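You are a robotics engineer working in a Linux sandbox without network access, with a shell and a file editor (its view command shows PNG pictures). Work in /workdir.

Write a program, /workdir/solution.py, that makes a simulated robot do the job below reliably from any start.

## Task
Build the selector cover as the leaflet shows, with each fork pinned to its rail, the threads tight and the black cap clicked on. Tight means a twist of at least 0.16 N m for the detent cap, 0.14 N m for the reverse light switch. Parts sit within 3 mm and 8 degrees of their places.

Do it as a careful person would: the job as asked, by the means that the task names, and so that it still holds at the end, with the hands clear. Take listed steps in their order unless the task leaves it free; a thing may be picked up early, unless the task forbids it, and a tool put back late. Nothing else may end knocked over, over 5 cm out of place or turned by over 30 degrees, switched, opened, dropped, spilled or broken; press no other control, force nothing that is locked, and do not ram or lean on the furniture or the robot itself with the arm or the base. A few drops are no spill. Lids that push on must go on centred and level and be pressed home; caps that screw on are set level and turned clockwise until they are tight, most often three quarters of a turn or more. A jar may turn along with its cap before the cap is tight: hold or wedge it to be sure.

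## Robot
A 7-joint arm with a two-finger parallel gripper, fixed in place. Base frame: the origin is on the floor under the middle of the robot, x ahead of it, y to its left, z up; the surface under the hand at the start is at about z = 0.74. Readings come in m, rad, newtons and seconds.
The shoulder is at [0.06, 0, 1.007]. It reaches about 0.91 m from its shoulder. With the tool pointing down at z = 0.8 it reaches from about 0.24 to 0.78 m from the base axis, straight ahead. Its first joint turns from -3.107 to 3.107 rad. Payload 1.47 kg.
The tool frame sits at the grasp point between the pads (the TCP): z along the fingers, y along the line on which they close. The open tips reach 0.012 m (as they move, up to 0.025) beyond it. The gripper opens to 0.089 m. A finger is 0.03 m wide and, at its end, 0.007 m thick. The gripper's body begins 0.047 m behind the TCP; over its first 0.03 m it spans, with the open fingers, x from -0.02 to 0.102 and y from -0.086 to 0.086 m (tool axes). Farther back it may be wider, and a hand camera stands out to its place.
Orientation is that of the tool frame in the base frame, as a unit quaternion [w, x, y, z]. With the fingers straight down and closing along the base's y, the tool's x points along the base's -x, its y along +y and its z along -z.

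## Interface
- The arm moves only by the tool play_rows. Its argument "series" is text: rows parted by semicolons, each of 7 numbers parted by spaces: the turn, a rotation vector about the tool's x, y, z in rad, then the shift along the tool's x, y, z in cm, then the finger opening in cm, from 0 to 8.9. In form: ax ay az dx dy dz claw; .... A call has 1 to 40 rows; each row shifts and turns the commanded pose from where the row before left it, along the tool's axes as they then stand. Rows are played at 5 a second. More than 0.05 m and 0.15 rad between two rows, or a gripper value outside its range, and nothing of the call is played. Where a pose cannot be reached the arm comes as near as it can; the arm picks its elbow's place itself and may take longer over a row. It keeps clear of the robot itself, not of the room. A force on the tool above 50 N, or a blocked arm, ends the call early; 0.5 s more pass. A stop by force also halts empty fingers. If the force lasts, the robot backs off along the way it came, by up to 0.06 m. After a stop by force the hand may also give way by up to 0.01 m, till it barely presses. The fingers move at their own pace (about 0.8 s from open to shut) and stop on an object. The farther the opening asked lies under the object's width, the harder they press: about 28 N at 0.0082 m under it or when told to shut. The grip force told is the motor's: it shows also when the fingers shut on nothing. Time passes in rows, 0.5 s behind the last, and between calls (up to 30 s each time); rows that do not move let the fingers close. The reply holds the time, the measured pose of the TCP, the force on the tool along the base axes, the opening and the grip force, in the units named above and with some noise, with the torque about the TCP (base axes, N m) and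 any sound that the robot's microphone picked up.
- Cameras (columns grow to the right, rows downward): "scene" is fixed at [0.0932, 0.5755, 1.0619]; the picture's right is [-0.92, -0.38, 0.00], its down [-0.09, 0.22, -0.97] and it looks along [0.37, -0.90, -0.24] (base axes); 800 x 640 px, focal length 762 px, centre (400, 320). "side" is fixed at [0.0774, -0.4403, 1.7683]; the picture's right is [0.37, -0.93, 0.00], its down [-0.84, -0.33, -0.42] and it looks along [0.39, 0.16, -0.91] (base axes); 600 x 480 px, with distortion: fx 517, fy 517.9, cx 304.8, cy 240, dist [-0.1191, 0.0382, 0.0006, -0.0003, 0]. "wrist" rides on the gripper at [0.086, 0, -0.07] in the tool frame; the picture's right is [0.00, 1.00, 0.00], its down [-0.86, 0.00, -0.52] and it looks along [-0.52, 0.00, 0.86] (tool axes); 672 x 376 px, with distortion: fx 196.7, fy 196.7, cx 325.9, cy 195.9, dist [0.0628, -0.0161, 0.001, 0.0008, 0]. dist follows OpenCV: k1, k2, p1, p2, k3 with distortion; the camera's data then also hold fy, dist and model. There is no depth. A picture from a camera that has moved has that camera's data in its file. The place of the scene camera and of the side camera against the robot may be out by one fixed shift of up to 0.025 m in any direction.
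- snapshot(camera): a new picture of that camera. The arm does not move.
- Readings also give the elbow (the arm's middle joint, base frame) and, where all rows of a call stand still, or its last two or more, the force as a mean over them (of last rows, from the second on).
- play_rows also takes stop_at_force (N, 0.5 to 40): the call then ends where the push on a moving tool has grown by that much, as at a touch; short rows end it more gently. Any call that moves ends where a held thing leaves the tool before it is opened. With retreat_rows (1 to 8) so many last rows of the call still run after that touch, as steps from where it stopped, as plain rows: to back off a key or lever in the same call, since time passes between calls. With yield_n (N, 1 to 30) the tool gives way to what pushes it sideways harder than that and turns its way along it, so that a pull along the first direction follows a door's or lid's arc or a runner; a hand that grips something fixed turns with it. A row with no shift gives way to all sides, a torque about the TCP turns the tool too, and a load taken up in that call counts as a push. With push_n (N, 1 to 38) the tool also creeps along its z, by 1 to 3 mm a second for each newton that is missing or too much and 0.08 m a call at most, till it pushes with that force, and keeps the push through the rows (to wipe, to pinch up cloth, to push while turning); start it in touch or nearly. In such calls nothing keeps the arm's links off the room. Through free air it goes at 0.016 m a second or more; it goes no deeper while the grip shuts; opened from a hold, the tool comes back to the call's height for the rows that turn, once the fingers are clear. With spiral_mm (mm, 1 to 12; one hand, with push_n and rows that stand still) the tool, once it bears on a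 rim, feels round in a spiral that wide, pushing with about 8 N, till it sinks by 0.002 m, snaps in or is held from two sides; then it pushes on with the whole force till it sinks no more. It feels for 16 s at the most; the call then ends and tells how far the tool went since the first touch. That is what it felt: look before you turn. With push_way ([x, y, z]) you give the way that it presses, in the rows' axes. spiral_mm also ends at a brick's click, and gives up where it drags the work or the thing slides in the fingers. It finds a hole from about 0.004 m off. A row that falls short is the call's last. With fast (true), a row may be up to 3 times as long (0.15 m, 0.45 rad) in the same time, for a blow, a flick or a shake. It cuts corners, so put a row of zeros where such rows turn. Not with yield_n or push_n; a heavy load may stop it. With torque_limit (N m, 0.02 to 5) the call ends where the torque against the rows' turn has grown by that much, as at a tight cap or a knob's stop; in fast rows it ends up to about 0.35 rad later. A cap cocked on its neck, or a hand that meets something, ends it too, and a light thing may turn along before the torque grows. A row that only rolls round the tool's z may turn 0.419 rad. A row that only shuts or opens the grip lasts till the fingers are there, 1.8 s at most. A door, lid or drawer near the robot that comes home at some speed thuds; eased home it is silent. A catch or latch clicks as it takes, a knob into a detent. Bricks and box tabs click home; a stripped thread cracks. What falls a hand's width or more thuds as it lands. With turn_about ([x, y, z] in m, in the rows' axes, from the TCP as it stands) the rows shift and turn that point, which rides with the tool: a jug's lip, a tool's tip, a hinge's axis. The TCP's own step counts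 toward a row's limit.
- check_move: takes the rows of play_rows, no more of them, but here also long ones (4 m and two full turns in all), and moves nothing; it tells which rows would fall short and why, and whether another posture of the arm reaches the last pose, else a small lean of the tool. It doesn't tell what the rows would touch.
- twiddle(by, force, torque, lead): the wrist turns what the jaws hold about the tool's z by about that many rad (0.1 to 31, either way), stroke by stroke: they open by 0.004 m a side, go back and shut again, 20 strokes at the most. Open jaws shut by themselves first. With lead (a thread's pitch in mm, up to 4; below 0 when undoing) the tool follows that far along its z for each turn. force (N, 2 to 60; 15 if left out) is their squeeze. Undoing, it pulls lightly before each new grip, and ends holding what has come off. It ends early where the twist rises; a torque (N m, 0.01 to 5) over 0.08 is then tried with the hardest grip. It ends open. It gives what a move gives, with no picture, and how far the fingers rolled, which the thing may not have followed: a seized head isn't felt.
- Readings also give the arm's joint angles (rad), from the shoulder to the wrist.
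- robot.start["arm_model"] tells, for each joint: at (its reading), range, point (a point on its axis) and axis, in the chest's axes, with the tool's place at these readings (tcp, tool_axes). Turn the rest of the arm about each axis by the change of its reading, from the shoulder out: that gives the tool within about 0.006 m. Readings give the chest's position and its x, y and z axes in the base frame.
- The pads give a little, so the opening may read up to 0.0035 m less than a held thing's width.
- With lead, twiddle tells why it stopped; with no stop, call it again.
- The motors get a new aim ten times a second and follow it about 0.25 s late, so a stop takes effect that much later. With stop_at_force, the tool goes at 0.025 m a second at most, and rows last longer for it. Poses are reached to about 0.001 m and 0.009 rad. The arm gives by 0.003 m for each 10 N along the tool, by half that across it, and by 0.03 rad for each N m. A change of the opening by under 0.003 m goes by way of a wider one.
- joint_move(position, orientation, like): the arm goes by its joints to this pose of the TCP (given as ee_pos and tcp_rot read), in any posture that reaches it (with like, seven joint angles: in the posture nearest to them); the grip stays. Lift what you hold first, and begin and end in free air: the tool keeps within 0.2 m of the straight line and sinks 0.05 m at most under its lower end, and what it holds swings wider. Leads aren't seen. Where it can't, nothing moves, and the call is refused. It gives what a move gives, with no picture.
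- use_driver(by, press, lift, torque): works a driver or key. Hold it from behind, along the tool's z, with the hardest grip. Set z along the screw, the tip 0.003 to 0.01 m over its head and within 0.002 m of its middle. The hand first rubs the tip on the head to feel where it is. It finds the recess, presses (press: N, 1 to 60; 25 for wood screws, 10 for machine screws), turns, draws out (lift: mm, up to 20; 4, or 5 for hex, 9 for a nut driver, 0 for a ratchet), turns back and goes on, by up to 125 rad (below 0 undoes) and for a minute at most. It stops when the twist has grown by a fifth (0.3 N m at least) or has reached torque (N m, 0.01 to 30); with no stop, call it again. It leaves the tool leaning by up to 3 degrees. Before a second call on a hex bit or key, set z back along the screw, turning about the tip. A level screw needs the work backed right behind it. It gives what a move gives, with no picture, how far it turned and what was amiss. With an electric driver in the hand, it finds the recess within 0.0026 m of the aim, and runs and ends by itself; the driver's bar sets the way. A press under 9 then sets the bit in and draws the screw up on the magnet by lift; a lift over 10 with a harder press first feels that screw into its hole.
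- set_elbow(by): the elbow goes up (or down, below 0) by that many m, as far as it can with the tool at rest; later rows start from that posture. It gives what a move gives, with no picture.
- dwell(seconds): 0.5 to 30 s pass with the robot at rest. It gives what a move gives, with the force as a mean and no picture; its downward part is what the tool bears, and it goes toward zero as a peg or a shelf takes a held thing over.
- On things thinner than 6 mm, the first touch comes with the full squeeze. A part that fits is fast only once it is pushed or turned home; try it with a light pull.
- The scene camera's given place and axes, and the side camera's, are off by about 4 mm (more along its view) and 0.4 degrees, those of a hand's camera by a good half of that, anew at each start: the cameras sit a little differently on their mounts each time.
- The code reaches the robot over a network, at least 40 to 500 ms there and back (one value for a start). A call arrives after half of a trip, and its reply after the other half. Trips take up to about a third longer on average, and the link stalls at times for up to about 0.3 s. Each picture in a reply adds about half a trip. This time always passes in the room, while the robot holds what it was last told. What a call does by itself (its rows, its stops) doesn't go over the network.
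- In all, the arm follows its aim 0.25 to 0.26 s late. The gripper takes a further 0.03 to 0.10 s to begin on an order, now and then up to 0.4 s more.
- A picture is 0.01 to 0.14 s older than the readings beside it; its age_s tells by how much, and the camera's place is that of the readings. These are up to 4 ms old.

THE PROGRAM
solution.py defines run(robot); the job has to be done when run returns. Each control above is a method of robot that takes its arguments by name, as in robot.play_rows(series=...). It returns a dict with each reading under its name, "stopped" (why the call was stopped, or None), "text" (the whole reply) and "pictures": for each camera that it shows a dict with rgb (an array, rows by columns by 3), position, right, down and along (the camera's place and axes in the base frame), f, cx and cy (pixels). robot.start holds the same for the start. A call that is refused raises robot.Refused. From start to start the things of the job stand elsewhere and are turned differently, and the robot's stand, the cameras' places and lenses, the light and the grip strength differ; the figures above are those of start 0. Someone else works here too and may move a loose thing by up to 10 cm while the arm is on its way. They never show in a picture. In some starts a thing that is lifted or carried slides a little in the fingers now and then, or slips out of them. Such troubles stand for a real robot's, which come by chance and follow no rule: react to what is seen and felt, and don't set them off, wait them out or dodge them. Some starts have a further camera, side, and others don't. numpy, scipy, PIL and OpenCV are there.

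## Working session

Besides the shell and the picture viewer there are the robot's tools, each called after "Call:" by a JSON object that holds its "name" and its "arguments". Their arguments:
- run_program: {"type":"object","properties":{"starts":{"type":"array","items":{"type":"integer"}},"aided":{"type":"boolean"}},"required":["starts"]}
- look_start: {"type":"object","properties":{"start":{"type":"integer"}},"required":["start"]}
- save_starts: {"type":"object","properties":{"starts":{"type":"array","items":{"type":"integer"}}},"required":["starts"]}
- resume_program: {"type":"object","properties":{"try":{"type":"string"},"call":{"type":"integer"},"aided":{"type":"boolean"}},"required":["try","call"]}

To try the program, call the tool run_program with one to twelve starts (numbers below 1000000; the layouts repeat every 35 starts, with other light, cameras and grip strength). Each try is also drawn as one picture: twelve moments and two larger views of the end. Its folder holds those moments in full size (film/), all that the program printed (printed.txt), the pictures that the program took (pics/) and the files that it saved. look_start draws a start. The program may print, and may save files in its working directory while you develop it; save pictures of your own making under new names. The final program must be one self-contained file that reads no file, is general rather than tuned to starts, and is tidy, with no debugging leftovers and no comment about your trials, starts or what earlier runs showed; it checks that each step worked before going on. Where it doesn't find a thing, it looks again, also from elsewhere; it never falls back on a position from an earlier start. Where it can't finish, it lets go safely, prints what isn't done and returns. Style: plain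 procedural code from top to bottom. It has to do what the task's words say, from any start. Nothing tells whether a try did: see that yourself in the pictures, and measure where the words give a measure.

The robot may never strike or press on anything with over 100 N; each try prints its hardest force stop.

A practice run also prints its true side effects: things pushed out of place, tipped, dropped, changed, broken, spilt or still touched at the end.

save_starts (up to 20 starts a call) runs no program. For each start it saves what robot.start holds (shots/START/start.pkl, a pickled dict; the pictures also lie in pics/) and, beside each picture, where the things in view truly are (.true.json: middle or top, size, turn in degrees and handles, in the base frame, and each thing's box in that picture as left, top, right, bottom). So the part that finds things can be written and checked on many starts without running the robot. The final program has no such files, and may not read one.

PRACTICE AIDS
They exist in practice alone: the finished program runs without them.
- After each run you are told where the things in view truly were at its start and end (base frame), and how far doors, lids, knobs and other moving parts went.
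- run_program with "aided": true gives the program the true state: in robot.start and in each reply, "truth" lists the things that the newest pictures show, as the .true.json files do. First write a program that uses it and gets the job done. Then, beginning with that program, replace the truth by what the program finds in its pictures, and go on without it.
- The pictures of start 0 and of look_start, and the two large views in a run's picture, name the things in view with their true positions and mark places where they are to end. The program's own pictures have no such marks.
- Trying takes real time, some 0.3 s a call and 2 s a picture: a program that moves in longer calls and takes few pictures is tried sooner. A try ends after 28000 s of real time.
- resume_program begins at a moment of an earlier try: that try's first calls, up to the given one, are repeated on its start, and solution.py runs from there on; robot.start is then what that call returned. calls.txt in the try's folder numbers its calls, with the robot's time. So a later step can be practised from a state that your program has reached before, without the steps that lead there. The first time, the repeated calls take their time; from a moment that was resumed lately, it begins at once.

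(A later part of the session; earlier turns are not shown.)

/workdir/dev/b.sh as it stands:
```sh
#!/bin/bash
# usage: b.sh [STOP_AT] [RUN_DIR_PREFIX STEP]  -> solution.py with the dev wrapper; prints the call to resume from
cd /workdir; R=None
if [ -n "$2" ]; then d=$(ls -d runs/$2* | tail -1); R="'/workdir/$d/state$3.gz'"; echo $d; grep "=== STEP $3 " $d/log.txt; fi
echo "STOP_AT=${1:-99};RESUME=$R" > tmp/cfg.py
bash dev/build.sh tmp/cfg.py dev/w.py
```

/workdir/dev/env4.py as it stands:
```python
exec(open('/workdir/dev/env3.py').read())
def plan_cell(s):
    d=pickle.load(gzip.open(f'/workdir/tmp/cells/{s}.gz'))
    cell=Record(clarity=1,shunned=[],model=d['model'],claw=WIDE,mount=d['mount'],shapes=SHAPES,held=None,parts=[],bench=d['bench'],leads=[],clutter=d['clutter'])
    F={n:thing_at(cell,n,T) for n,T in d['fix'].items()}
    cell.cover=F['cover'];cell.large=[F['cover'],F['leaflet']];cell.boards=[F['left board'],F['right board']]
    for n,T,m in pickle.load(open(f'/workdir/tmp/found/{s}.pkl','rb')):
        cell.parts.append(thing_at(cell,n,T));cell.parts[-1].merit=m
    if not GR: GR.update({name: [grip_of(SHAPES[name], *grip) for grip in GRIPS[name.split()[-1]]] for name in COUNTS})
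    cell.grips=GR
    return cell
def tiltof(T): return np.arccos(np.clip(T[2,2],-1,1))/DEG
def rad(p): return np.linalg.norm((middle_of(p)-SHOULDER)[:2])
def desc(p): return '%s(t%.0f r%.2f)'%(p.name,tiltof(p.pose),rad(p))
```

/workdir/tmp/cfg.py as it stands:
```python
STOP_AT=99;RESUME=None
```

```bash
cd /workdir && cat src/i_planning.py src/j_handling.py
```

```text
# ---------------------------------------------------------------- choosing a grasp

# Where each part may be gripped: point, closing axis, width, axis of symmetry, like turns about it, cost.
GRIPS = {'pin': [((0, 0, 29.3), X, 12.6, Z, 24, 0)],
         'plunger': [((0, 0, 23), X, 11.8, Z, 24, 0), ((0, 0, 16), X, 11.8, Z, 24, 0.3)],
         'spring': [((0, 0, 8), X, 10.4, Z, 24, 0)],
         'cap': [((0, 0, 11), X, 28.6, Z, 24, 0.4), ((0, 0, 19), X, 28.6, Z, 24, 0.2), ((0, 0, 27), X, 28.2, Z, 24, 0)],
         'breather': [((0, 0, 8), X, 19.6, Z, 24, 0), ((0, 0, 2.5), X, 19.6, Z, 24, 1), ((0, 0, 12), X, 19.6, Z, 24, 1)],
         'interlock': [((0, 0, 27), X, 14, Z, 24, 0)],
         'switch': [((0, 0, 17), Y, 23.9, Z, 6, 0), ((0, 0, 28), X, 19.6, Z, 24, 0.5), ((0, 0, 17), X, 27.2, Z, 6, 2)],
         'fork': [((0, -6, 14), X, 24, Z, 1, 0), ((0, 0, 14), Y, 38, Z, 1, 0.5)],
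         'rail': [((0, y, 0), X, 12, Y, 24, (y - 18) / 40) for y in (18, 34, 52, 72)] + [((0, -15, 0), X, 19.6, Y, 1, 3)]}
# Grips that only serve to fetch a part out of a tight place: heights on its axis with the widths there, and its length.
ODD_GRIPS = {'pin': ([(13, 4.6)], None), 'plunger': ([(9, 11.8), (34, 5.8)], None), 'spring': ([(15.6, 10.4), (0.4, 10.4)], 16),
             'cap': ([(3, 28.6), (35, 28)], 38), 'breather': ([], 14.5), 'switch': ([(5, 11)], None),
             'interlock': ([(15, 14), (39, 14), (5, 10), (49, 10)], 54)}
PLAY = 0.010


def grip_of(shape, point, closing, width, axis, turns, cost):
    """A grip as tool poses in the part's frame: by lean about the closing axis and by spot on the pad."""
    point, width, skin = np.array(point) * MM, width * MM, shape.skin[::2, 0]
    side, depth = np.array([(u, d) for u in (0, -5, 5, -9, 9, -12, 12) for d in (5, 2, 3.5, 7, 10)]).T
    ahead = X if closing[2] else -Z
    leans = turn(np.outer(np.arange(24) * 15 * DEG, closing)) @ axes_from(ahead, np.cross(closing, ahead))
    if turns == 1 or closing @ axis:
        leans = np.concatenate([leans, leans @ turn(np.pi * Z)])
    spots = np.outer(side * MM, X) + np.outer(tip_reach(width) - depth * MM, Z)
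    holds = pose(point - (leans @ spots.T).transpose(0, 2, 1), leans[:, None])
    proud = skin[abs((skin - point) @ closing) > width / 2 + 0.0008]
    x, _, z = np.moveaxis((proud - holds[:, :, None, :3, 3]) @ holds[..., :3, :3], -1, 0)
    fouls = ((abs(x) < 0.016) & (z < tip_reach(width) + 0.0005)).any(-1)
    costs = cost + 0.8 * (side / 12) ** 2 + np.interp(depth, (2, 3.5, 5, 7), (2, 0.5, 0.15, 0)) + np.where(fouls, np.inf, 0)
    return Record(holds=holds, costs=costs, width=width, axis=axis, turns=turns, closing=closing)


def odd_grips(part):
    across, length = ODD_GRIPS.get(part.name, ([], None))
    grips = [grip_of(part.shape, (0, 0, height), X, width, Z, 24, 0) for height, width in across]
    return grips + [grip_of(part.shape, (0, 0, length / 2), Z, length, Z, 24, 0) for length in [length] if length]


def pose_costs(cell, chart, tools, width, slack=0.0):
    """Costs of tool poses (in rows of one orientation) for gripping a width, and how far each has to stay short, up to `slack`."""
    lean, skew = np.arccos(np.clip(-tools[:, 0, 2, 2], -1, 1)), np.arcsin(np.clip(abs(tools[:, 0, 2, 1]), 0, 1))
    costs, lifts = np.full(tools.shape[:2], np.inf), np.zeros(tools.shape[:2])
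    rows = np.flatnonzero((lean < 70 * DEG) & (skew < 33 * DEG))
    if len(rows):
        room = arm_room(cell, chart, np.vstack([tools[rows, 0], shifted(tools[rows, 0], 0.06 * Z)])).reshape(2, -1).min(0)
        cost = (lean[rows] / 0.8) ** 2 + (skew[rows] / 0.25) ** 2 + np.interp(room, (-0.04, 0.1, 0.4), (2, 0.5, 0))
        for failed in cell.shunned:
            cost += 6 * np.exp(-np.sum(((tools[rows, 0] - failed) / [0.4, 0.4, 0.4, 0.04]) ** 2, (1, 2)))
        costs[rows] = np.where(room > -0.04, cost, np.inf)[:, None]
    (fingers, links, body), shut = hand_points(round((width + PLAY * bool(width)) / MM)), hand_points(round(width / MM))[0]
    for points, heights, gap in ((fingers[:48], chart.fine, 1), (body, chart.wide, 4), (links, chart.near, 2),
                                 (fingers, chart.fine, 1), (shut, chart.bare, 0.9)):
        left = np.isfinite(costs)
        lifts[left] = np.maximum(lifts[left], rise(heights, tools[left], points) + gap * MM)
        costs[lifts > slack] = np.inf
    left = np.isfinite(costs)
    for points, heights in ((fingers[::2], chart.near), (links[::2], chart.wide)):
        costs[left] += rise(heights, tools[left], points) > lifts[left]
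    return costs + 250 * lifts, lifts


def turn_costs(cell, charts, poses, grip, turns, slack=0.0):
    """Costs of holding a part through its poses, for each like turn of the grip; also those holds and their lifts."""
    R = poses[0][:3, :3]
    across = np.cross(grip.axis, grip.closing)
    level = np.arctan2(-(R @ grip.closing)[2], (R @ across)[2]) if turns == 24 else 0
    holds = pose(0 * X, turn(np.outer(level + np.arange(turns) * 2 * np.pi / turns, grip.axis)))[:, None, None] @ grip.holds
    rated = [pose_costs(cell, chart, (T @ holds).reshape(-1, *holds.shape[2:]), grip.width, slack) for chart, T in zip(charts, poses)]
    costs, lifts = np.mean(rated, 0).reshape(2, *holds.shape[:3])
    return costs, holds, lifts


def charts_with(cell, part, poses):
    others = [other for other in cell.parts if other is not part]
    return [chart_of(cell, others, [thing_at(cell, part.name, T)]) for T in poses]


def station(cell, part, poses, slack=0.0, grips=None):
    """For each way to grip a part: the cost of the best like turn that holds it through the poses."""
    charts, fields = charts_with(cell, part, poses), []
    for grip in grips or cell.grips[part.name]:
        turns = grip.turns if poses[0] is part.pose or grip.turns == 1 else 24
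        costs, holds, lifts = (a.reshape(turns, -1, *a.shape[3:]) for a in turn_costs(cell, charts, poses, grip, turns, slack))
        best = costs.argmin(0), np.arange(costs.shape[1])
        fields.append((costs[best] + grip.costs.ravel() / 2, np.float32(holds[best]), lifts[best], np.full(costs.shape[1], grip.width)))
    costs, holds, lifts, widths = map(np.concatenate, zip(*fields))
    return Record(poses=poses, costs=costs, holds=holds, lifts=lifts, widths=widths, slack=slack)


def transfer(start, end):
    """The best grasp that serves at two stations."""
    k = np.argmin(start.costs + end.costs)
    hold, end_hold = (pose(T[:3, 3], Rotation.from_matrix(T[:3, :3]).as_matrix()) for T in (start.holds[k], end.holds[k]))
    return Record(cost=start.costs[k] + end.costs[k], hold=hold, width=start.widths[k], end=end,
                  goal=end.poses[0] @ end_hold @ inverse(hold), lift=end.lifts[k])


def in_corridor(cell, points):
    """Which points lie where a rail and the fingers that hold it have to pass."""
    x, y, _ = np.moveaxis(apply(inverse(cell.cover.pose), points), -1, 0)
    return (abs(x) < 0.075) & (y > -0.24) & (y < 0) & (sum(part.placed and part.name == 'rail' for part in cell.parts) < 2)


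def clear_spots(cell, part):
    """The three clearest spots within easy reach, and a map in cells of 5 mm of the room around each point."""
    points = grid(5)
    unknown = [thing_at(cell, 'cap', pose(lead.point)) for lead in cell.leads]
    chart = chart_of(cell, [other for other in cell.parts if other is not part] + unknown)
    heights, (along, depth, _) = height_at(chart.near, points), np.moveaxis(apply(inverse(cell.bench), points), -1, 0)
    free = (abs(along) < 0.5) & (depth > 0.02) & (depth < 0.45) & ~in_corridor(cell, points)
    clearance = 0.005 * sum(cv2.distanceTransform(np.uint8(free & (abs(heights - level) < MM)), cv2.DIST_L2, 5) for level in (TABLE, TABLE + 0.01))
    merit = np.minimum(clearance, 0.05) - 0.15 * np.maximum(abs(np.linalg.norm((points - SHOULDER)[..., :2], axis=-1) - 0.48), 0.08)
    spots = []
    for _ in range(3):
        k = np.unravel_index(merit.argmax(), merit.shape)
        spots.append(points[k] + (heights[k] - TABLE) * Z)
        merit[np.linalg.norm(points - spots[-1], axis=-1) < 0.12] = -1
    return spots, clearance


def spare_poses(cell, part):
    """Poses in which a part can be set down for a while: on the clearest spots, and in the boards' sockets."""
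    stands = [] if part.name in ('pin', 'plunger', 'rail', 'interlock') else [np.eye(3)]
    lies = [] if 'fork' in part.name else [turn((-1 if part.name == 'rail' else 90) * DEG * X)]
    poses, (spots, clearance) = [], clear_spots(cell, part)
    for spot in spots:
        for rest in stands + lies:
            for yaw in np.arange(0, 360, 360 if rest[2, 2] == 1 and 'fork' not in part.name else 60) * DEG:
                R = turn((bearing(spot - SHOULDER) + np.pi / 2 + yaw) * Z) @ rest
                T = pose(spot - (R @ part.shape.middle) * [1, 1, 0] - (part.shape.corners @ R[2]).min() * Z, R)
                if sample(clearance, (apply(T, part.shape.edges[::9, 0]) - CORNER)[:, :2] / 0.005 - 0.5).min() > 0.008:
                    poses.append(T)
    for board, s in zip(cell.boards, (1, -1)):
        if part.name in ('pin', 'plunger') and len(cell.shunned) < 4:
            T = board.pose @ pose(np.array([s * (85 if part.name == 'pin' else 25), -15, 10]) * MM)
            crowded = any(depth_in(other.shape, apply(inverse(other.pose) @ T, 0.015 * Z[None])).max() > -0.015
                          for other in cell.parts if other is not part)
            if not crowded and not in_corridor(cell, T[:3, 3]):
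                poses.append(T)
    return poses


def in_socket(part, T):
    return part.name in ('pin', 'plunger') and T[2, 2] > 0.9


def spare_stations(cell, part, grips=None):
    return [station(cell, part, [T], 0.005 if in_socket(part, T) else 0.003, grips) for T in spare_poses(cell, part)]


def next_move(cell, part, goals):
    """The first move of the cheapest way to one of the goal stations, by way of spare places if need be."""
    start = station(cell, part, [part.pose])
    moves = [transfer(start, goal) for goal in goals]
    for move in moves:
        move.cost += 6 * ('fork' in part.name and part.pose[2, 2] < np.cos(6 * DEG))
    if 5 < min(move.cost for move in moves) and np.isfinite(start.costs).any():
        spares = spare_stations(cell, part)
        onward = np.array([3 + min(np.min(spare.costs + goal.costs) for goal in goals) for spare in spares])
        links = np.array([[3 + np.min(one.costs + other.costs) for other in spares] for one in spares])
        for spare, rest, row in zip(spares, onward, links):
            moves.append(transfer(start, spare))
            moves[-1].cost += min(rest, np.min(row + onward))
    return min(moves, key=lambda move: move.cost)


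def way_out(cell, part):
    """A move to a spare place by any grip at all, or None."""
    for grips in [cell.grips[part.name]] + [[grip] for grip in odd_grips(part)]:
        start = station(cell, part, [part.pose], grips=grips)
        if np.isfinite(start.costs).any():
            moves = [transfer(start, spare) for spare in spare_stations(cell, part, grips)]
            if any(np.isfinite(move.cost) for move in moves):
                return min(moves, key=lambda move: move.cost)
    return None


def shove_of(cell, part):
    """Where the shut fingers can start to push a part toward easier reach and more room, and their shift from there."""
    chart, bare = charts_with(cell, part, [part.pose])[0], chart_of(cell, [other for other in cell.parts if other is not part])
    middle, clearance, options = middle_of(part), clear_spots(cell, part)[1], []
    tools = pose_at([(bearing(middle - SHOULDER), 0, 0, 0, -lean * DEG, spin * DEG) for lean in range(0, 61, 10) for spin in (0, 90, 180, 270)])
    tools[:, :2, 3] = (middle - tip_reach(0) * tools[:, :3, 2])[:, :2]
    tools[:, 2, 3] = apply(part.pose, part.shape.corners)[:, 2].min() + 0.003 - (tools[:, 2, :3] @ hand_points(0)[0].T).min(1)
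    core, backs = part.shape.skin[::3, 0] - 0.002 * part.shape.skin[::3, 1], np.arange(0.012, 0.06, 0.005)
    for way in heading(np.arange(0, 360, 15) * DEG):
        path, end = np.outer(np.linspace(-0.01, 0.05, 7), way), middle + 0.06 * way
        if apply(inverse(cell.bench), end)[1] > 0.06 and rise(bare.fine, shifted(part.pose, path[2:]), core).max() < 0.001:
            starts = shifted(tools[:, None], -np.outer(backs, way)).reshape(-1, 1, 4, 4)
            costs = pose_costs(cell, chart, starts, 0)[0].reshape(len(tools), -1) + 40 * backs
            costs += pose_costs(cell, bare, shifted(tools[:, None], path[:-1]), 0)[0].mean(1, keepdims=True)
            room = sample(clearance, (end - CORNER)[None, :2] / 0.005 - 0.5)[0]
            cost = costs.min() + 150 * max(abs(np.linalg.norm((end - SHOULDER)[:2]) - 0.48), 0.2) - 80 * min(room, 0.04)
            options.append((cost, starts[costs.argmin(), 0], (backs[costs.argmin() % len(backs)] + 0.04) * way))
    if not any(np.isfinite(cost) for cost, _, _ in options):
        raise Setback(f'there is no way to grip the {part.name}')
    return min(options, key=lambda option: option[0])[1:]


# ---------------------------------------------------------------- handling parts

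def reach(cell, T):
    if not descend(cell, T):
        raise Setback('the hand met something on its way down')


def descend(cell, T):
    """Lowers the tool straight down to a pose and sets it there exactly; returns False where it touches on the way."""
    over = shifted(T, max(0, cell.aim[2, 3] - T[2, 3]) * Z)
    if max(gap_between(cell.aim, over)) > 0.002:
        move(cell, line(cell.aim, over))
    if play(cell, line(cell.aim, T, 0.004), stop_at_force=3):
        return gap_between(cell.tool, T)[0] < 0.003
    settle(cell, T)
    return True


def withdraw(cell):
    move(cell, line(cell.aim, aloft(cell, chart_of(cell, cell.parts), cell.aim), 0.012))


def holds(cell, width):
    return cell.reply['gripper_force'] > 4 and -0.0062 < cell.reply['grip_width'] - width < 0.003


def shut_on(cell, part, width, squeeze=0.0085):
    set_claw(cell, width - squeeze)
    if not holds(cell, width):
        raise Setback(f'the fingers did not close on the {part.name}')


def take(cell, part, hold, width):
    """Grips a part with the tool at `hold` in the part's frame; the first time, only if a last look still shows it there."""
    cell.claw, part.misses = width + PLAY, part.misses + 1
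    travel(cell, chart_of(cell, cell.parts), part.pose @ hold)
    seen = thing_at(cell, part.name, part.pose)
    others = cell.large + [other for other in cell.parts if other is not part]
    if part.misses == 1 and 0 < fit(cell, [look(cell)], seen, spread(0.5, 1), others, reaches=(2, 1.5)) < 0.3:
        raise Setback(f'the {part.name} is no longer where it was')
    reach(cell, part.pose @ hold)
    shut_on(cell, part, width)
    part.misses = 0


def pick_up(cell, part, plan):
    """Takes a part up; the jaws centre it, but leave it as it lies between the pads."""
    take(cell, part, plan.hold, plan.width)
    miss = inverse(cell.tool) @ part.pose @ plan.hold
    part.in_hand = pose(miss[:3, 3] * [1, 0, 1], turn(turn_of(miss[:3, :3]) * Y)) @ inverse(plan.hold)
    part.width, cell.held = plan.width, part
    forget(cell, part)
    withdraw(cell)


def hanging(cell, views, slide=0, swing=0):
    """Fits the held part in the tool's frame, from where a slide (mm) and a swing (degrees) between the pads would leave it."""
    part, sag, moved = cell.held, axes_from(Y, -cell.tool[2, :3]), bool(slide or swing)
    errors = [(0.5 + 2 * moved) * MM, (0.5 + 0.3 * moved) * MM, 0.15 * MM, 0.3 * DEG, 0.3 * DEG, (0.7 + 4 * moved) * DEG]
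    frame = np.kron(np.eye(2), sag)
    swung = turned(part.in_hand, swing * DEG * Y, (tip_reach(part.width) - 0.005) * Z)
    guess = thing_at(cell, part.name, shifted(swung, slide * MM * sag[:, 0]))
    support = fit(cell, [Record(**vars(view) | {'stated': CAMERA}) for view in views], guess,
                  frame @ np.diag(np.square(errors)) @ frame.T, reaches=(3, 2, 1.5, 1.5))
    guess.evidence = (support - 0.45) * guess.outline / len(views) if support else -np.inf
    return guess


def measure_held(cell):
    """Looks at the held part against two backgrounds; returns the views. A part that has swung far is a setback."""
    part, chart = cell.held, chart_of(cell, cell.parts)
    views = [look(cell)]
    move(cell, line(cell.aim, aloft(cell, chart, cell.aim @ pose(np.array([12, 12, 0]) * MM))))
    views.append(look(cell))
    if not holds(cell, part.width):
        raise Setback(f'the {part.name} is no longer between the fingers')
    steady = hanging(cell, views)
    guesses = [hanging(cell, views, slide) for slide in (2.5, 5, 8)]
    guesses += [hanging(cell, views, 1, side * swing) for swing in (7, 15, 25, 37, 50, 70) for side in (-1, 1)]
    best = max(guesses, key=lambda guess: guess.evidence)
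    before, part.in_hand = part.in_hand, (best if best.evidence > steady.evidence + 35 else steady).pose
    part.pose = cell.tool @ part.in_hand
    if gap_between(before, part.in_hand)[1] > 10 * DEG:
        raise Setback(f'the {part.name} has swung between the fingers')
    return views


def line_up(cell, local):
    """Carries the held part over a pose in the cover's frame and looks at both; returns the tool pose that puts it there."""
    travel(cell, chart_of(cell, cell.parts), cell.cover.pose @ local @ inverse(cell.held.in_hand))
    track_cover(cell, measure_held(cell))
    return cell.cover.pose @ local @ inverse(cell.held.in_hand)


def wiggle(cell, way, force):
    """Presses lightly along a way, feeling around in a widening spiral; returns whether the tool sank."""
    start, angles = cell.tool[:3, 3], np.sqrt(np.arange(61) * 11.0)
    spiral = 0.08 * MM * angles[:, None] * heading(angles) @ axes_from(way, cell.tool[:3, 1]).T
    for first in range(0, 60, 4):
        play(cell, [shifted(cell.aim, by - spiral[first]) for by in spiral[first + 1:first + 5]],
             push_n=force, push_way=(way @ cell.aim[:3, :3]).tolist())
        if (cell.tool[:3, 3] - start) @ way > 0.002:
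            return True
    return False


def sink(cell, T, depth, lift, leeway):
    """Lowers the held part into a hole, feeling around where it is held up; returns whether it got to `lift` over the pose."""
    reach(cell, shifted(T, (depth + 0.004) * Z))
    for _ in range(3):
        feel(cell, (T[2, 3] + (lift if lift > 0.0005 else -0.002) - cell.tool[2, 3]) * Z, 3.5, 0.001)
        if cell.tool[2, 3] - T[2, 3] < lift + leeway:
            return True
        if not wiggle(cell, -Z, 3):
            break
    return False


def let_go(cell):
    part, cell.held = cell.held, None
    part.pose = cell.tool @ part.in_hand
    cell.parts.append(part)
    set_claw(cell, part.width + PLAY)
    withdraw(cell)


def feel(cell, by, force, step=0.0012):
    """Creeps along a shift till the tool is pushed back; returns whether it was."""
    return bool(play(cell, line(cell.aim, shifted(cell.aim, by), step), stop_at_force=force))


def work_in(cell, way, force):
    """Presses along a way, feeling around where the part is held up, till it sinks no more."""
    play(cell, [cell.aim] * 3, push_n=force, spiral_mm=2, push_way=(way @ cell.aim[:3, :3]).tolist())


def set_down(cell, plan):
    """Puts the held part on a spare place, and lets go where it is felt to bear."""
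    part = cell.held
    travel(cell, chart_of(cell, cell.parts), plan.goal @ inverse(part.in_hand))
    measure_held(cell)
    T = plan.goal @ inverse(part.in_hand)
    if plan.end and in_socket(part, plan.goal):
        if not sink(cell, T, 0.016, plan.lift, 0.004):
            raise Setback(f'the {part.name} does not go into its socket')
    elif descend(cell, shifted(T, (plan.lift + 0.006) * Z)):
        feel(cell, -0.009 * Z, 2.5)
    let_go(cell)


def put_aside(cell):
    """Sets the held part down in a way that it can rest, if its grasp allows that, else just as it hangs."""
    part, hold = cell.held, inverse(cell.held.in_hand)
    grip = Record(**vars(cell.grips[part.name][0]) | dict(holds=hold[None, None], costs=np.zeros(1), width=part.width, closing=hold[:3, 1]))
    grip.closing = unit(np.cross(grip.axis, np.cross(grip.closing, grip.axis)))
    here, spares = Record(costs=np.zeros(1), holds=hold[None], widths=[part.width]), spare_poses(cell, part)
    plans = [transfer(here, station(cell, part, [T], 0.005, [grip])) for T in spares]
    spot = clear_spots(cell, part)[0][0]
    tool = pose(spot + 0.027 * Z, turn(bearing(spot - SHOULDER) * Z) @ DOWN)
    hangs = shifted(tool @ part.in_hand, max(0, spot[2] - apply(tool @ part.in_hand, part.shape.corners)[:, 2].min()) * Z)
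    set_down(cell, min(plans + [Record(cost=12, goal=hangs, lift=0, end=None)], key=lambda plan: plan.cost))


def dislodge(cell, part):
    """Moves a loose part to a spare place, or where it cannot be gripped, shoves it a little way."""
    plan = way_out(cell, part)
    if plan:
        pick_up(cell, part, plan)
        return set_down(cell, plan)
    cell.claw, part.misses = 0.0, part.misses + 1
    T, by = shove_of(cell, part)
    travel(cell, chart_of(cell, cell.parts), T)
    reach(cell, T)
    feel(cell, by, 6, 0.003)
    part.pose = shifted(part.pose, 0.05 * unit(by))
    move(cell, line(cell.aim, shifted(cell.aim, -0.004 * unit(by))))
    withdraw(cell)


def search_offsets(first, second):
    """Sideways shifts at which to try a fit again."""
    return [radius * MM * (np.cos(angle) * first + np.sin(angle) * second) for radius, angle in
            [(0, 0), (0, 0)] + [(0.9, k * np.pi / 2) for k in (0, 2, 1, 3)] + [(1.7, k * np.pi / 2 + 0.8) for k in (0, 2, 1, 3)]]


def lower_in(cell, step, plan):
    local = inverse(cell.cover.pose) @ plan.goal
    for _ in range(3):
        if sink(cell, line_up(cell, local), step.depth, plan.lift, step.leeway):
            return let_go(cell)
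    raise Setback(f'the {step.name} does not go into its seat')


def poke(cell, part, spot, way, distance, force):
    """Pushes a part at a spot with the shut fingers for a distance; returns how much of that is left."""
    level = abs(way[2]) < 0.5
    spins = (90, 270) if level else np.arange(0, 360, 15)
    axes = np.array([cell.cover.pose[:3, :3] @ turn(spin * DEG * Z) @ turn(tilt * DEG * Y) @ DOWN for spin in spins for tilt in (0, -8, 8, -16, 16)])
    tips = (hand_points(0)[0] - tip_reach(0) * Z) @ axes.transpose(0, 2, 1)
    leads = np.where(np.linalg.norm(np.cross(tips, way), axis=2) < (0.013 if level else 0.007), tips @ way, -1).max(1)
    tools = pose(spot - np.outer(leads, way) - tip_reach(0) * axes[..., 2], axes)[:, None]
    others = chart_of(cell, [other for other in cell.parts if other is not part])
    costs = sum(pose_costs(cell, others, shifted(tools, along * way), 0)[0] for along in (-0.005, distance))
    if not np.isfinite(costs).any():
        raise Setback(f'there is no room to push the {part.name}')
    T, cell.claw = tools[costs.argmin(), 0], 0.0
    travel(cell, chart_of(cell, cell.parts), shifted(T, -0.005 * way))
    reach(cell, shifted(T, -0.005 * way))
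    feel(cell, (distance + 0.009 + 0.0004 * force) * way, force, 0.002)
    for _ in range(2):
        if (cell.tool[:3, 3] - T[:3, 3]) @ way < distance - 0.003:
            work_in(cell, way, min(force, 8))
    left = distance - (cell.tool[:3, 3] - T[:3, 3]) @ way
    move(cell, line(cell.aim, shifted(cell.aim, -0.004 * way)))
    withdraw(cell)
    return max(left, 0)


def recover(cell):
    """After a setback: frees the hand and lifts it clear, looks for what it has lost, and shuns the pose that it was sent to."""
    cell.shunned.append(cell.target)
    lost = cell.held and not holds(cell, cell.held.width)
    if lost:
        cell.held = None
    if not cell.held:
        set_claw(cell, max(cell.claw, cell.reply['grip_width'] + PLAY))
    below = cell.tool[:3, 3] * [1, 1, 0] + (TABLE + 0.02) * Z
    withdraw(cell)
    if cell.cover.lost:
        refind_cover(cell)
    if lost:
        refresh(cell, close_views(cell, below, 4, 0.19), below, 0.14)
    if cell.held:
        put_aside(cell)
```

```bash
cd /workdir && cat src/k_building.py; tail -n +121 dev/w.py; cat tmp/t7a.txt tmp/t7b.txt | cut -c1-220 | tail -80
```

```text
# ---------------------------------------------------------------- the rails

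RAIL_OUT, RAIL_IN = -0.134, -0.073


def clear_corridor(cell, seat):
    """Sets aside the loose parts that stand in the way of a rail."""
    point = apply(seat, -0.09 * Y)
    refresh(cell, close_views(cell, point * [1, 1, 0] + (TABLE + 0.015) * Z, 3, 0.18), point, 0.13)
    for _ in range(8):
        for part in [part for part in cell.parts if not part.placed]:
            x, y, z = apply(inverse(seat) @ part.pose, part.shape.edges[:, 0]).T
            if np.any((z > -0.014) & (y > -0.17) & (y < 0) & (abs(x) < np.where(y > -0.13, 0.03, 0.016))):
                break
        else:
            return
        part = closely_seen(cell, part.name, middle_of(part))
        if part:
            dislodge(cell, part)


def slide_in(cell, step, plan):
    """Feeds the held rail through the front post and its fork, as far as the fingers have room."""
    local, chart = inverse(cell.cover.pose) @ plan.goal, chart_of(cell, cell.parts)
    line_up(cell, shifted(local, -RAIL_OUT * Y))
    T, way = cell.cover.pose @ local @ inverse(cell.held.in_hand), cell.cover.pose[:3, 1]
    travel(cell, chart, T)
    reach(cell, T)
    lengths = np.arange(RAIL_IN - RAIL_OUT, 0.09, 0.001)
    clear = rise(chart.near, shifted(T, np.outer(lengths, way)), np.vstack(hand_points(round((plan.width + PLAY) / MM)))) < 0
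    length = lengths[max(np.argmin(np.append(clear, False)) - 1, 0)]
    for offset in search_offsets(Z, cell.cover.pose[:3, 0]):
        gone = (cell.tool[:3, 3] - T[:3, 3]) @ way
        move(cell, line(cell.aim, shifted(cell.aim, offset)))
        if not feel(cell, (length - gone) * way, 7, 0.0015):
            return let_go(cell)
        gone = (cell.tool[:3, 3] - T[:3, 3]) @ way
        move(cell, line(cell.aim, shifted(T, (gone - 0.004) * way)))
    if gone > 0.05:
        return let_go(cell)
    move(cell, line(cell.aim, T, 0.004))
    raise Setback('the rail does not go through its fork')


def roll_of(part, seat):
    """How far a rail is rolled from having its pin hole upright."""
    hole = seat[:3, :3].T @ part.pose[:3, 2]
    return wrap(2 * np.arctan2(hole[0], hole[2])) / 2


def home_rail(cell, step, part, seat):
    """Turns a rail that sticks in the cover till its pin hole stands upright, then pushes it home."""
    roll, out = roll_of(part, seat), -(inverse(seat) @ part.pose)[1, 3]
    square = seat @ pose(-out * Y)
    if abs(roll) > 18 * DEG:
        poses = [square @ pose(0 * Y, turn(angle * Y)) for angle in (roll, roll - np.clip(roll, -45 * DEG, 45 * DEG))]
        shaft = station(cell, part, poses, grips=cell.grips['rail'][:1])
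        plan = transfer(shaft, shaft)
        if np.isinf(plan.cost):
            raise Setback('there is no room to turn the rail')
        part.pose = poses[0]
        take(cell, part, plan.hold, plan.width)
        part.pose = poses[1]
        move(cell, spaced(lambda f: turned(cell.aim, f * turn_of(poses[1][:3, :3] @ poses[0][:3, :3].T), seat[:3, 3]), 0.01, 0.08))
    elif abs(roll) > 4 * DEG and not hasattr(part, 'squared'):
        head = station(cell, part, [square], grips=cell.grips['rail'][-1:])
        plan = transfer(head, head)
        if np.isinf(plan.cost):
            raise Setback('there is no room to square the rail')
        part.pose = square
        take(cell, part, plan.hold, plan.width)
        part.squared = True
    elif out > 0.0012:
        out = poke(cell, part, apply(part.pose, -0.0248 * Y) - 0.004 * Z, seat[:3, 1], out, 7)
        part.pose = seat @ pose(-out * Y, turn(roll * Y))
        return False
    else:
        return True
    set_claw(cell, plan.width + PLAY)
    withdraw(cell)
    return False


# ---------------------------------------------------------------- the threads

PITCH = 0.0015


def stroke_of(cell, part, low):
    """The best clockwise stroke for which there is room, down to the pose `low`: its grip, its first hold and its angle.

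    A stroke is a whole number of facets long, unless the part is snug already.
    """
    poses, picks, options = [part.pose, low], np.ix_([0, 1, 23, 2, 22], range(4)), []
    charts = charts_with(cell, part, poses)
    for rank, grip in enumerate(cell.grips[part.name][:2]):
        costs, holds, _ = turn_costs(cell, charts, poses, Record(**vars(grip) | dict(holds=grip.holds[picks])), 24)
        costs, step = costs + 2 * grip.costs[picks], 24 // grip.turns
        for first, lean, depth in np.argwhere(np.isfinite(costs[::step])) * [step, 1, 1]:
            run = costs[(first - np.arange(24)) % 24, lean, depth]
            length = min(np.argmin(np.append(np.isfinite(run), False)) - 1, 21)
            length = length // step * step or length * (part.twist > 0.05)
            if length:
                cost = run[:length + 1].mean() + 20 / length + 3 * (lean > 0) + 30 * rank
                options.append((cost, grip, holds[first, lean, depth], length * 15 * DEG))
    if not options:
        raise Setback(f'there is no room to turn the {part.name}')
    return min(options, key=lambda option: option[0])[1:]


def twist(cell, axis, angle, sink, row, **options):
    """Turns the tool clockwise about an upright axis, sinking as it goes; returns the angle reached and any stop."""
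    before, start = cell.reply['joint angles'][6], cell.tool
    stop = play(cell, spaced(lambda f: shifted(turned(cell.aim, -f * angle * Z, axis), -f * sink * Z), 0.02, row), **options)
    reached, rolled = -turn_of(cell.tool[:3, :3] @ start[:3, :3].T)[2], cell.reply['joint angles'][6] - before
    return reached + 2 * np.pi * round((rolled - reached) / (2 * np.pi)), stop


def torque_about(cell, axis):
    reply = cell.robot.dwell(seconds=0.5)
    return reply['wrist_torque'][2] + np.cross(cell.tool[:3, 3] - axis, reply['force'])[2]


def tighten(cell, axis, angle, enough, width):
    """Turns on in small steps till the twist is enough or the stroke ends, then opens; returns the highest twist held."""
    torques, highest = [0, 0], 0
    while len(torques) * 0.035 < angle and highest < enough:
        move(cell, [turned(cell.aim, -0.035 * Z, axis)])
        torques.append(torque_about(cell, axis))
        highest = max(highest, np.mean(torques[-3:]))
    set_claw(cell, width + PLAY)
    return highest - np.mean([torque_about(cell, axis) for _ in range(6)])


def screw_down(cell, step, part, seat):
    """Runs a threaded part down stroke by stroke, then tightens it and measures the twist."""
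    high, axis = (inverse(seat) @ part.pose)[2, 3], seat[:3, 3]
    if part.twist > step.twist + 0.015 and high < 0.002:
        return True
    low = pose(axis, turn(bearing(part.pose[:3, 0]) * Z))
    part.pose = shifted(low, high * Z)
    grip, hold, angle = stroke_of(cell, part, low)
    take(cell, part, hold, grip.width)
    facet, used = 2 * np.pi / grip.turns, 0
    for _ in range(int(30 / angle) + 2):
        sink = np.clip(high, 0, PITCH * (angle - used) / (2 * np.pi))
        reached, stop = twist(cell, axis, angle - used, sink + 0.0003, 0.14, torque_limit=0.09)
        high -= sink * reached / (angle - used)
        part.pose = shifted(turned(low, -(used + reached) * Z, axis), high * Z)
        back = facet * np.floor((used + reached) / facet + 0.15)
        used += reached - back
        set_claw(cell, grip.width + PLAY)
        twist(cell, axis, -back, 0, 0.42, fast=True)
        settle(cell, shifted(turned(low, -used * Z, axis), high * Z) @ hold)
        shut_on(cell, part, grip.width)
        if stop or used > angle - 0.1:
            break
    start = cell.tool
    part.twist = tighten(cell, axis, min(angle - used, 1.6), step.twist + 0.07, grip.width)
    part.pose = turned(part.pose, turn_of(cell.tool[:3, :3] @ start[:3, :3].T) * Z, axis)
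    withdraw(cell)
    return False


# ---------------------------------------------------------------- the other seats

def press_home(cell, step, part, seat):
    """Presses a part down that has not sunk to its seat, or that has yet to click."""
    high = (inverse(seat) @ part.pose)[2, 3]
    if high < 0.0013 and (part.name != 'breather' or cell.clicks):
        return True
    if not step.press:
        part.placed = False
        raise Setback(f'the {part.name} does not lie in its seat')
    poke(cell, part, apply(seat, (high + part.shape.corners[:, 2].max()) * Z), -Z, high, step.press)
    return False


# ---------------------------------------------------------------- the job

def step_of(name, place, depth, **details):
    """A step: the part, its seat in the cover's frame, and how deep it goes in (mm).

    `slack` is how far short of the seat the fingers may let go, `leeway` how far short it may stop, and
    `thread` how far it stands over its seat before it is screwed down.
    """
    axes = turn(np.pi / 2 * Y) if name == 'interlock' else np.eye(3)
    usual = dict(slack=0, leeway=0.0015, thread=0, press=0, enter=lower_in, finish=press_home)
    return Record(name=name, seat=pose(np.array(place) * MM, axes), depth=depth * MM, **usual | details)


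def leaflet_steps():
    sides = (-34, 34)
    return [step_of('big fork', (-34, -11, 27.6), 4, leeway=0.0022), step_of('small fork', (34, -11, 27.6), 4, leeway=0.0022),
            *[step_of('rail', (x, -62, 40), 0, enter=slide_in, finish=home_rail) for x in sides],
            *[step_of('pin', (x, -21, 29.4), 23, slack=0.012, leeway=0.004, press=12) for x in sides],
            step_of('interlock', (-27, -53, 39.7), 20),
            *[step_of('plunger', (x, 50, 44.5), 18, slack=0.008, leeway=0.004, press=5) for x in sides],
            *[step_of('spring', (x, 50, 72.3), 11, slack=0.005, leeway=0.003, press=3) for x in sides],
            *[step_of('cap', (x, 50, 54), 30, thread=0.005, twist=0.16, finish=screw_down) for x in sides],
            step_of('switch', (-90, -38, 20), 6, thread=0.004, twist=0.14, finish=screw_down),
            step_of('breather', (90, -38, 26.7), 9, leeway=0.004, press=22)]


def goals_of(cell, step, part):
    """The stations at which a step's part can be handed over to the cover."""
    seat = cell.cover.pose @ shifted(step.seat, step.thread * Z)
    if step.name == 'rail':
        return [station(cell, part, [seat @ pose(RAIL_OUT * Y), seat @ pose(RAIL_IN * Y)])]
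    ends = [seat] + [seat @ turned(pose(), np.pi * X, part.shape.middle)] * (step.name in ('spring', 'interlock'))
    return [station(cell, part, [T], step.slack) for T in ends]


def bring(cell, step):
    """Moves a step's part into the cover and returns it, or to a spare place on its way there."""
    if step.name == 'rail':
        clear_corridor(cell, cell.cover.pose @ step.seat)
    part = locate(cell, step.name)
    goals = goals_of(cell, step, part)
    if all(np.isinf(goal.costs).all() for goal in goals):
        raise Setback(f'there is no room to put the {step.name} in')
    plan = next_move(cell, part, goals)
    if np.isinf(plan.cost):
        return dislodge(cell, part)
    pick_up(cell, part, plan)
    if not any(plan.end is goal for goal in goals):
        return set_down(cell, plan)
    step.enter(cell, step, plan)
    part.placed = True
    if (inverse(cell.cover.pose @ step.seat) @ part.pose)[2, 2] < 0:
        part.pose = part.pose @ turned(pose(), np.pi * (Y if step.name == 'rail' else X), part.shape.middle)
    return part


def stances_in(step, part, seat, wide):
    """Poses in which a part that was put in may stand; `wide` adds the unlikely ones."""
    if step.name == 'rail':
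        return [part.pose @ pose(y * MM * Y, turn(roll * Y)) for y in range(-48 if wide else -4, 9, 4) for roll in (0, np.pi / 2)]
    highs = np.arange(0, (step.depth if wide else part.pose[2, 3] - seat[2, 3]) + 0.004, 0.0025)
    poses = [pose(seat[:3, 3] + high * Z, part.pose[:3, :3]) for high in highs]
    leans = [lean * DEG * heading(way * DEG) for lean in (12, 28) for way in np.arange(0, 360, 60)] * wide
    return poses + [turned(T, lean, T[:3, 3]) for T in poses[::2] for lean in leans]


def inspect(cell, step, part):
    """Finds how a part that was put in stands in the cover; a setback if it is not in line with its seat."""
    others, axis = cell.large + [other for other in cell.parts if other is not part], 1 if step.name == 'rail' else 2
    for wide in (False, True):
        views = close_views(cell, part.pose[:3, 3] if step.name == 'rail' else middle_of(part), 2 + 2 * wide)
        track_cover(cell, views)
        seat = cell.cover.pose @ step.seat
        guesses = [thing_at(cell, part.name, T) for T in [part.pose] + stances_in(step, part, seat, wide)]
        supports = [fit(cell, views, guess, spread(1.5, 3), others, reaches=(3, 2, 1.5, 1.5)) for guess in guesses]
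        found = guesses[np.argmax(supports)].pose
        off = inverse(seat) @ found
        aside = np.delete(apply(off, part.shape.middle) - part.shape.middle, axis)
        if max(supports) > 0.4 and np.linalg.norm(aside) < 0.0025 and off[axis, axis] > np.cos(7 * DEG):
            part.pose = found
            return seat
    part.pose, part.placed = found, False
    raise Setback(f'the {part.name} is not in line with its seat')


def carry_out(cell, step):
    """Works at one step of the leaflet till it is seen to be done."""
    part, cell.shunned = None, []
    for _ in range(30):
        try:
            if cell.upset:
                recover(cell)
            cell.upset = False
            if not (part and part.placed):
                part = bring(cell, step)
            if part and step.finish(cell, step, part, inspect(cell, step, part)):
                return
        except Setback as setback:
            print(f'{step.name}: {setback}')
            cell.upset = True
            if len(cell.shunned) > 8:
                break
    raise Setback(f'the {step.name} could not be fitted')


def get_bearings(cell):
    for phase in (0, 0.27, -0.27):
        try:
            return find_fixtures(cell, phase)
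        except Setback as setback:
            print(f'Looking again: {setback}')
    raise Setback('the cover and the things around it could not be found')


def stand_clear(cell):
    """Sets down what is still in the hand, and lifts the hand."""
    for _ in range(4):
        try:
            if cell.held or cell.upset:
                recover(cell)
            break
        except Setback as setback:
            print(f'Letting go: {setback}')
    play(cell, line(cell.aim, shifted(cell.aim, 0.05 * Z)))


def connect(robot):
    cell = Record(robot=robot, model=robot.start['arm_model'], shapes=all_shapes(), mount=np.eye(4), clarity=1, claw=WIDE, in_step=True,
                  held=None, clicks=0, upset=False, shunned=[], parts=[], leads=[], boards=[], large=[], clutter=np.uint16(0))
    cell.grips = {name: [grip_of(cell.shapes[name], *grip) for grip in GRIPS[name.split()[-1]]] for name in COUNTS}
    note(cell, robot.start, tool_of(robot.start))
    return cell


def run(robot):
    cell, steps = connect(robot), leaflet_steps()
    try:
        get_bearings(cell)
        survey(cell)
        while steps:
            carry_out(cell, steps[0])
            steps.pop(0)
    except Setback as setback:
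        print(f'Stopped: {setback}. Not done: {", ".join(step.name for step in steps)}.')
    stand_clear(cell)
    G.cell=cell=_connect(Spy(robot))
    if RESUME:
        D=undump(cell,RESUME);[vars(p).update(vars(thing_at(cell,p.name,p.pose))|vars(p)) for p in cell.parts];G.calls,G.pics=D['calls'],D['pics']
        globals()['leaflet_steps']=lambda f=leaflet_steps:f()[D['done']:]
        G.done=D['done'];globals()['find_fixtures']=lambda *c:None;sv=survey
        def once(c,*a): globals()['survey']=sv
        globals()['survey']=once
    return cell
G.done=0
_gb=get_bearings
def get_bearings(c): _gb(c);G.nfix=len(G.looks)
_co=carry_out
def carry_out(cell,step):
    if G.done==0 and not RESUME: pickle.dump(dict(looks=G.looks,n=G.nfix,clarity=cell.clarity,mount=cell.mount,fix={t.name:t.pose for t in cell.large+cell.boards},bench=cell.bench),open('survey0.pkl','wb'))
    dump(cell,'state%d.gz'%G.done,done=G.done);L('=== STEP',G.done,step.name)
    if G.done>=STOP_AT: raise Setback('dev stop')
    _co(cell,step);G.done+=1
_run=run
def run(robot):
    try: _run(robot)
    except Cap as e: L('PRINT CAP',e);builtins.print('CAP',e)
    except Exception: L(traceback.format_exc());builtins.print('CRASH')
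    pickle.dump(G.held,open('held.pkl','wb'));pickle.dump(G.looks,open('looks.pkl','wb'));L('END mem',resource.getrusage(0).ru_maxrss/1e3)
0 moves 17 t 32 | pin(t92 r0.22) 7.2[47>45] 0.2[0>0] | spring(t86 r0.31) 4.1[49>45 l1]
1 moves 16 t 25 | 
2 moves 15 t 19 | 
3 moves 17 t 24 | big fork(t72 r0.67) 8.1[12>60] 0.5[0>0] | rail(t175 r0.84) 10.6[29>41]
4 moves 17 t 36 | small fork(t0 r0.81) 6.8[30>30] 0.5[0>0] | interlock(t90 r0.73) 4.4[45>47]
5 moves 15 t 19 | pin(t82 r0.72) 5.1[52>30 l10] | interlock(t90 r0.80) 4.4[45>47]
6 moves 17 t 37 | pin(t91 r0.37) 6.2[46>45] 0.2[0>0]
7 moves 17 t 26 | 
8 moves 18 t 44 | big fork(t65 r0.49) 4.6[35>30] 0.5[0>0] | pin(t90 r0.67) 5.7[45>45] 0.2[0>0]
9 moves 16 t 43 | small fork(t0 r0.77) 7.1[30>30] 0.5[0>0] | cap(t92 r0.53) 5.1[32>60]
10 moves 19 t 43 | spring(t0 r0.60) OUT w10 3.0[15>15] 0.2[0>0]
11 moves 15 t 22 | pin(t86 r0.74) 5.8[56>30 l12]
12 moves 16 t 32 | big fork(t0 r0.74) 5.7[15>15] 0.5[0>0] | pin(t90 r0.67) 5.3[60>30 l9] | breather(t180 r0.56) 10.1[60>30 l3] 2.7[60>30]
13 moves 20 t 40 | big fork(t64 r0.60) 4.6[34>30] 0.5[0>0] | pin(t87 r0.49) 10.2[3>0] 6.0[45>45] 0.2[0>0] | switch(t88 r0.77) 9.2[17>15] 4.2[45>45]
14 moves 19 t 31 | big fork(t72 r0.40) 7.6[27>45] 0.5[0>0] | pin(t88 r0.67) 8.6[2>0] 6.0[45>45] 0.2[0>0]
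15 moves 16 t 27 | plunger(t98 r0.74) 10.6[7>15] 4.8[60>30 l6] | switch(t89 r0.48) 4.2[44>45]
16 moves 16 t 22 | big fork(t72 r0.41) 7.3[42>30] 0.5[0>0] | pin(t87 r0.67) 9.1[3>0] 6.0[60>30 l12]
17 moves 17 t 43 | small fork(t20 r0.64) 3.7[5>15] 0.5[0>0] | cap(t92 r0.76) 5.6[13>15] 1.9[45>45]
18 moves 15 t 21 | 
19 moves 18 t 39 | pin(t82 r0.71) 9.6[8>0] 6.0[45>45] 0.2[0>0]
20 moves 17 t 27 | pin(t89 r0.64) 6.0[44>45] 0.2[0>0]
21 moves 15 t 24 | pin(t90 r0.53) 7.0[30>60 l3] 0.2[0>0]
22 moves 18 t 48 | pin(t86 r0.28) 9.2[4>0] 5.8[45>45 l12] | pin(t83 r0.51) 5.8[38>45] 0.2[0>0] | cap(t92 r0.64) 4.9[2>0] 1.9[45>45]
23 moves 17 t 23 | interlock(t90 r0.44) OUT w14 0.6[0>0] 0.2[0>0]
26 moves 16 t 40 | big fork(t20 r0.59) 3.7[5>15] 0.5[0>0] | switch(t90 r0.56) 6.1[30>60]
27 moves 17 t 28 | interlock(t90 r0.56) 4.9[30>30] 0.2[0>0]
28 moves 16 t 22 | small fork(t19 r0.57) 3.7[4>15] 0.5[0>0]
29 moves 16 t 44 | pin(t88 r0.38) 6.3[58>30 l12] | cap(t92 r0.72) 5.1[13>15] 1.9[45>45]
30 moves 17 t 36 | small fork(t0 r0.64) 5.1[15>15] 0.5[0>0] | rail(t178 r0.72) 5.7[47>45] | breather(t179 r0.44) 9.7[29>60] 2.9[60>30]
31 moves 17 t 34 | pin(t90 r0.65) 8.4[0>0] 6.0[45>45] 0.2[0>0]
32 moves 18 t 37 | pin(t87 r0.56) OUT w5 1.5[12>15] 7.0[30>60 l11] | interlock(t90 r0.58) OUT w54 0.7[10>0] 0.2[0>0]
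33 moves 18 t 35 | big fork(t0 r0.41) 3.9[15>15] 0.5[0>0] | rail(t177 r0.58) 6.4[2>1] 2.3[31>30] | pin(t87 r0.49) 5.9[42>45] 0.2[0>0] | pin(t84 r0.55) 5.2[54>30 l10]
34 moves 18 t 39 | spring(t99 r0.25) 8.0[24>15] 3.3[60>30] | cap(t92 r0.70) 5.1[13>15] 1.9[45>45]
59 moves 17 t 46 | pin(t87 r0.77) 10.0[33>30] 6.0[60>30 l12] | cap(t92 r0.26) 5.4[13>15] 1.9[45>45]
```

```bash
cd /workdir && sleep 30; tail -1 tmp/t7b.txt | cut -c1-200; pgrep -f t7.py; bash dev/b.sh && python -c "import ast;ast.parse(open('solution.py').read())"
```

```text
60 moves 16 t 29 | 
built 2238 lines
```

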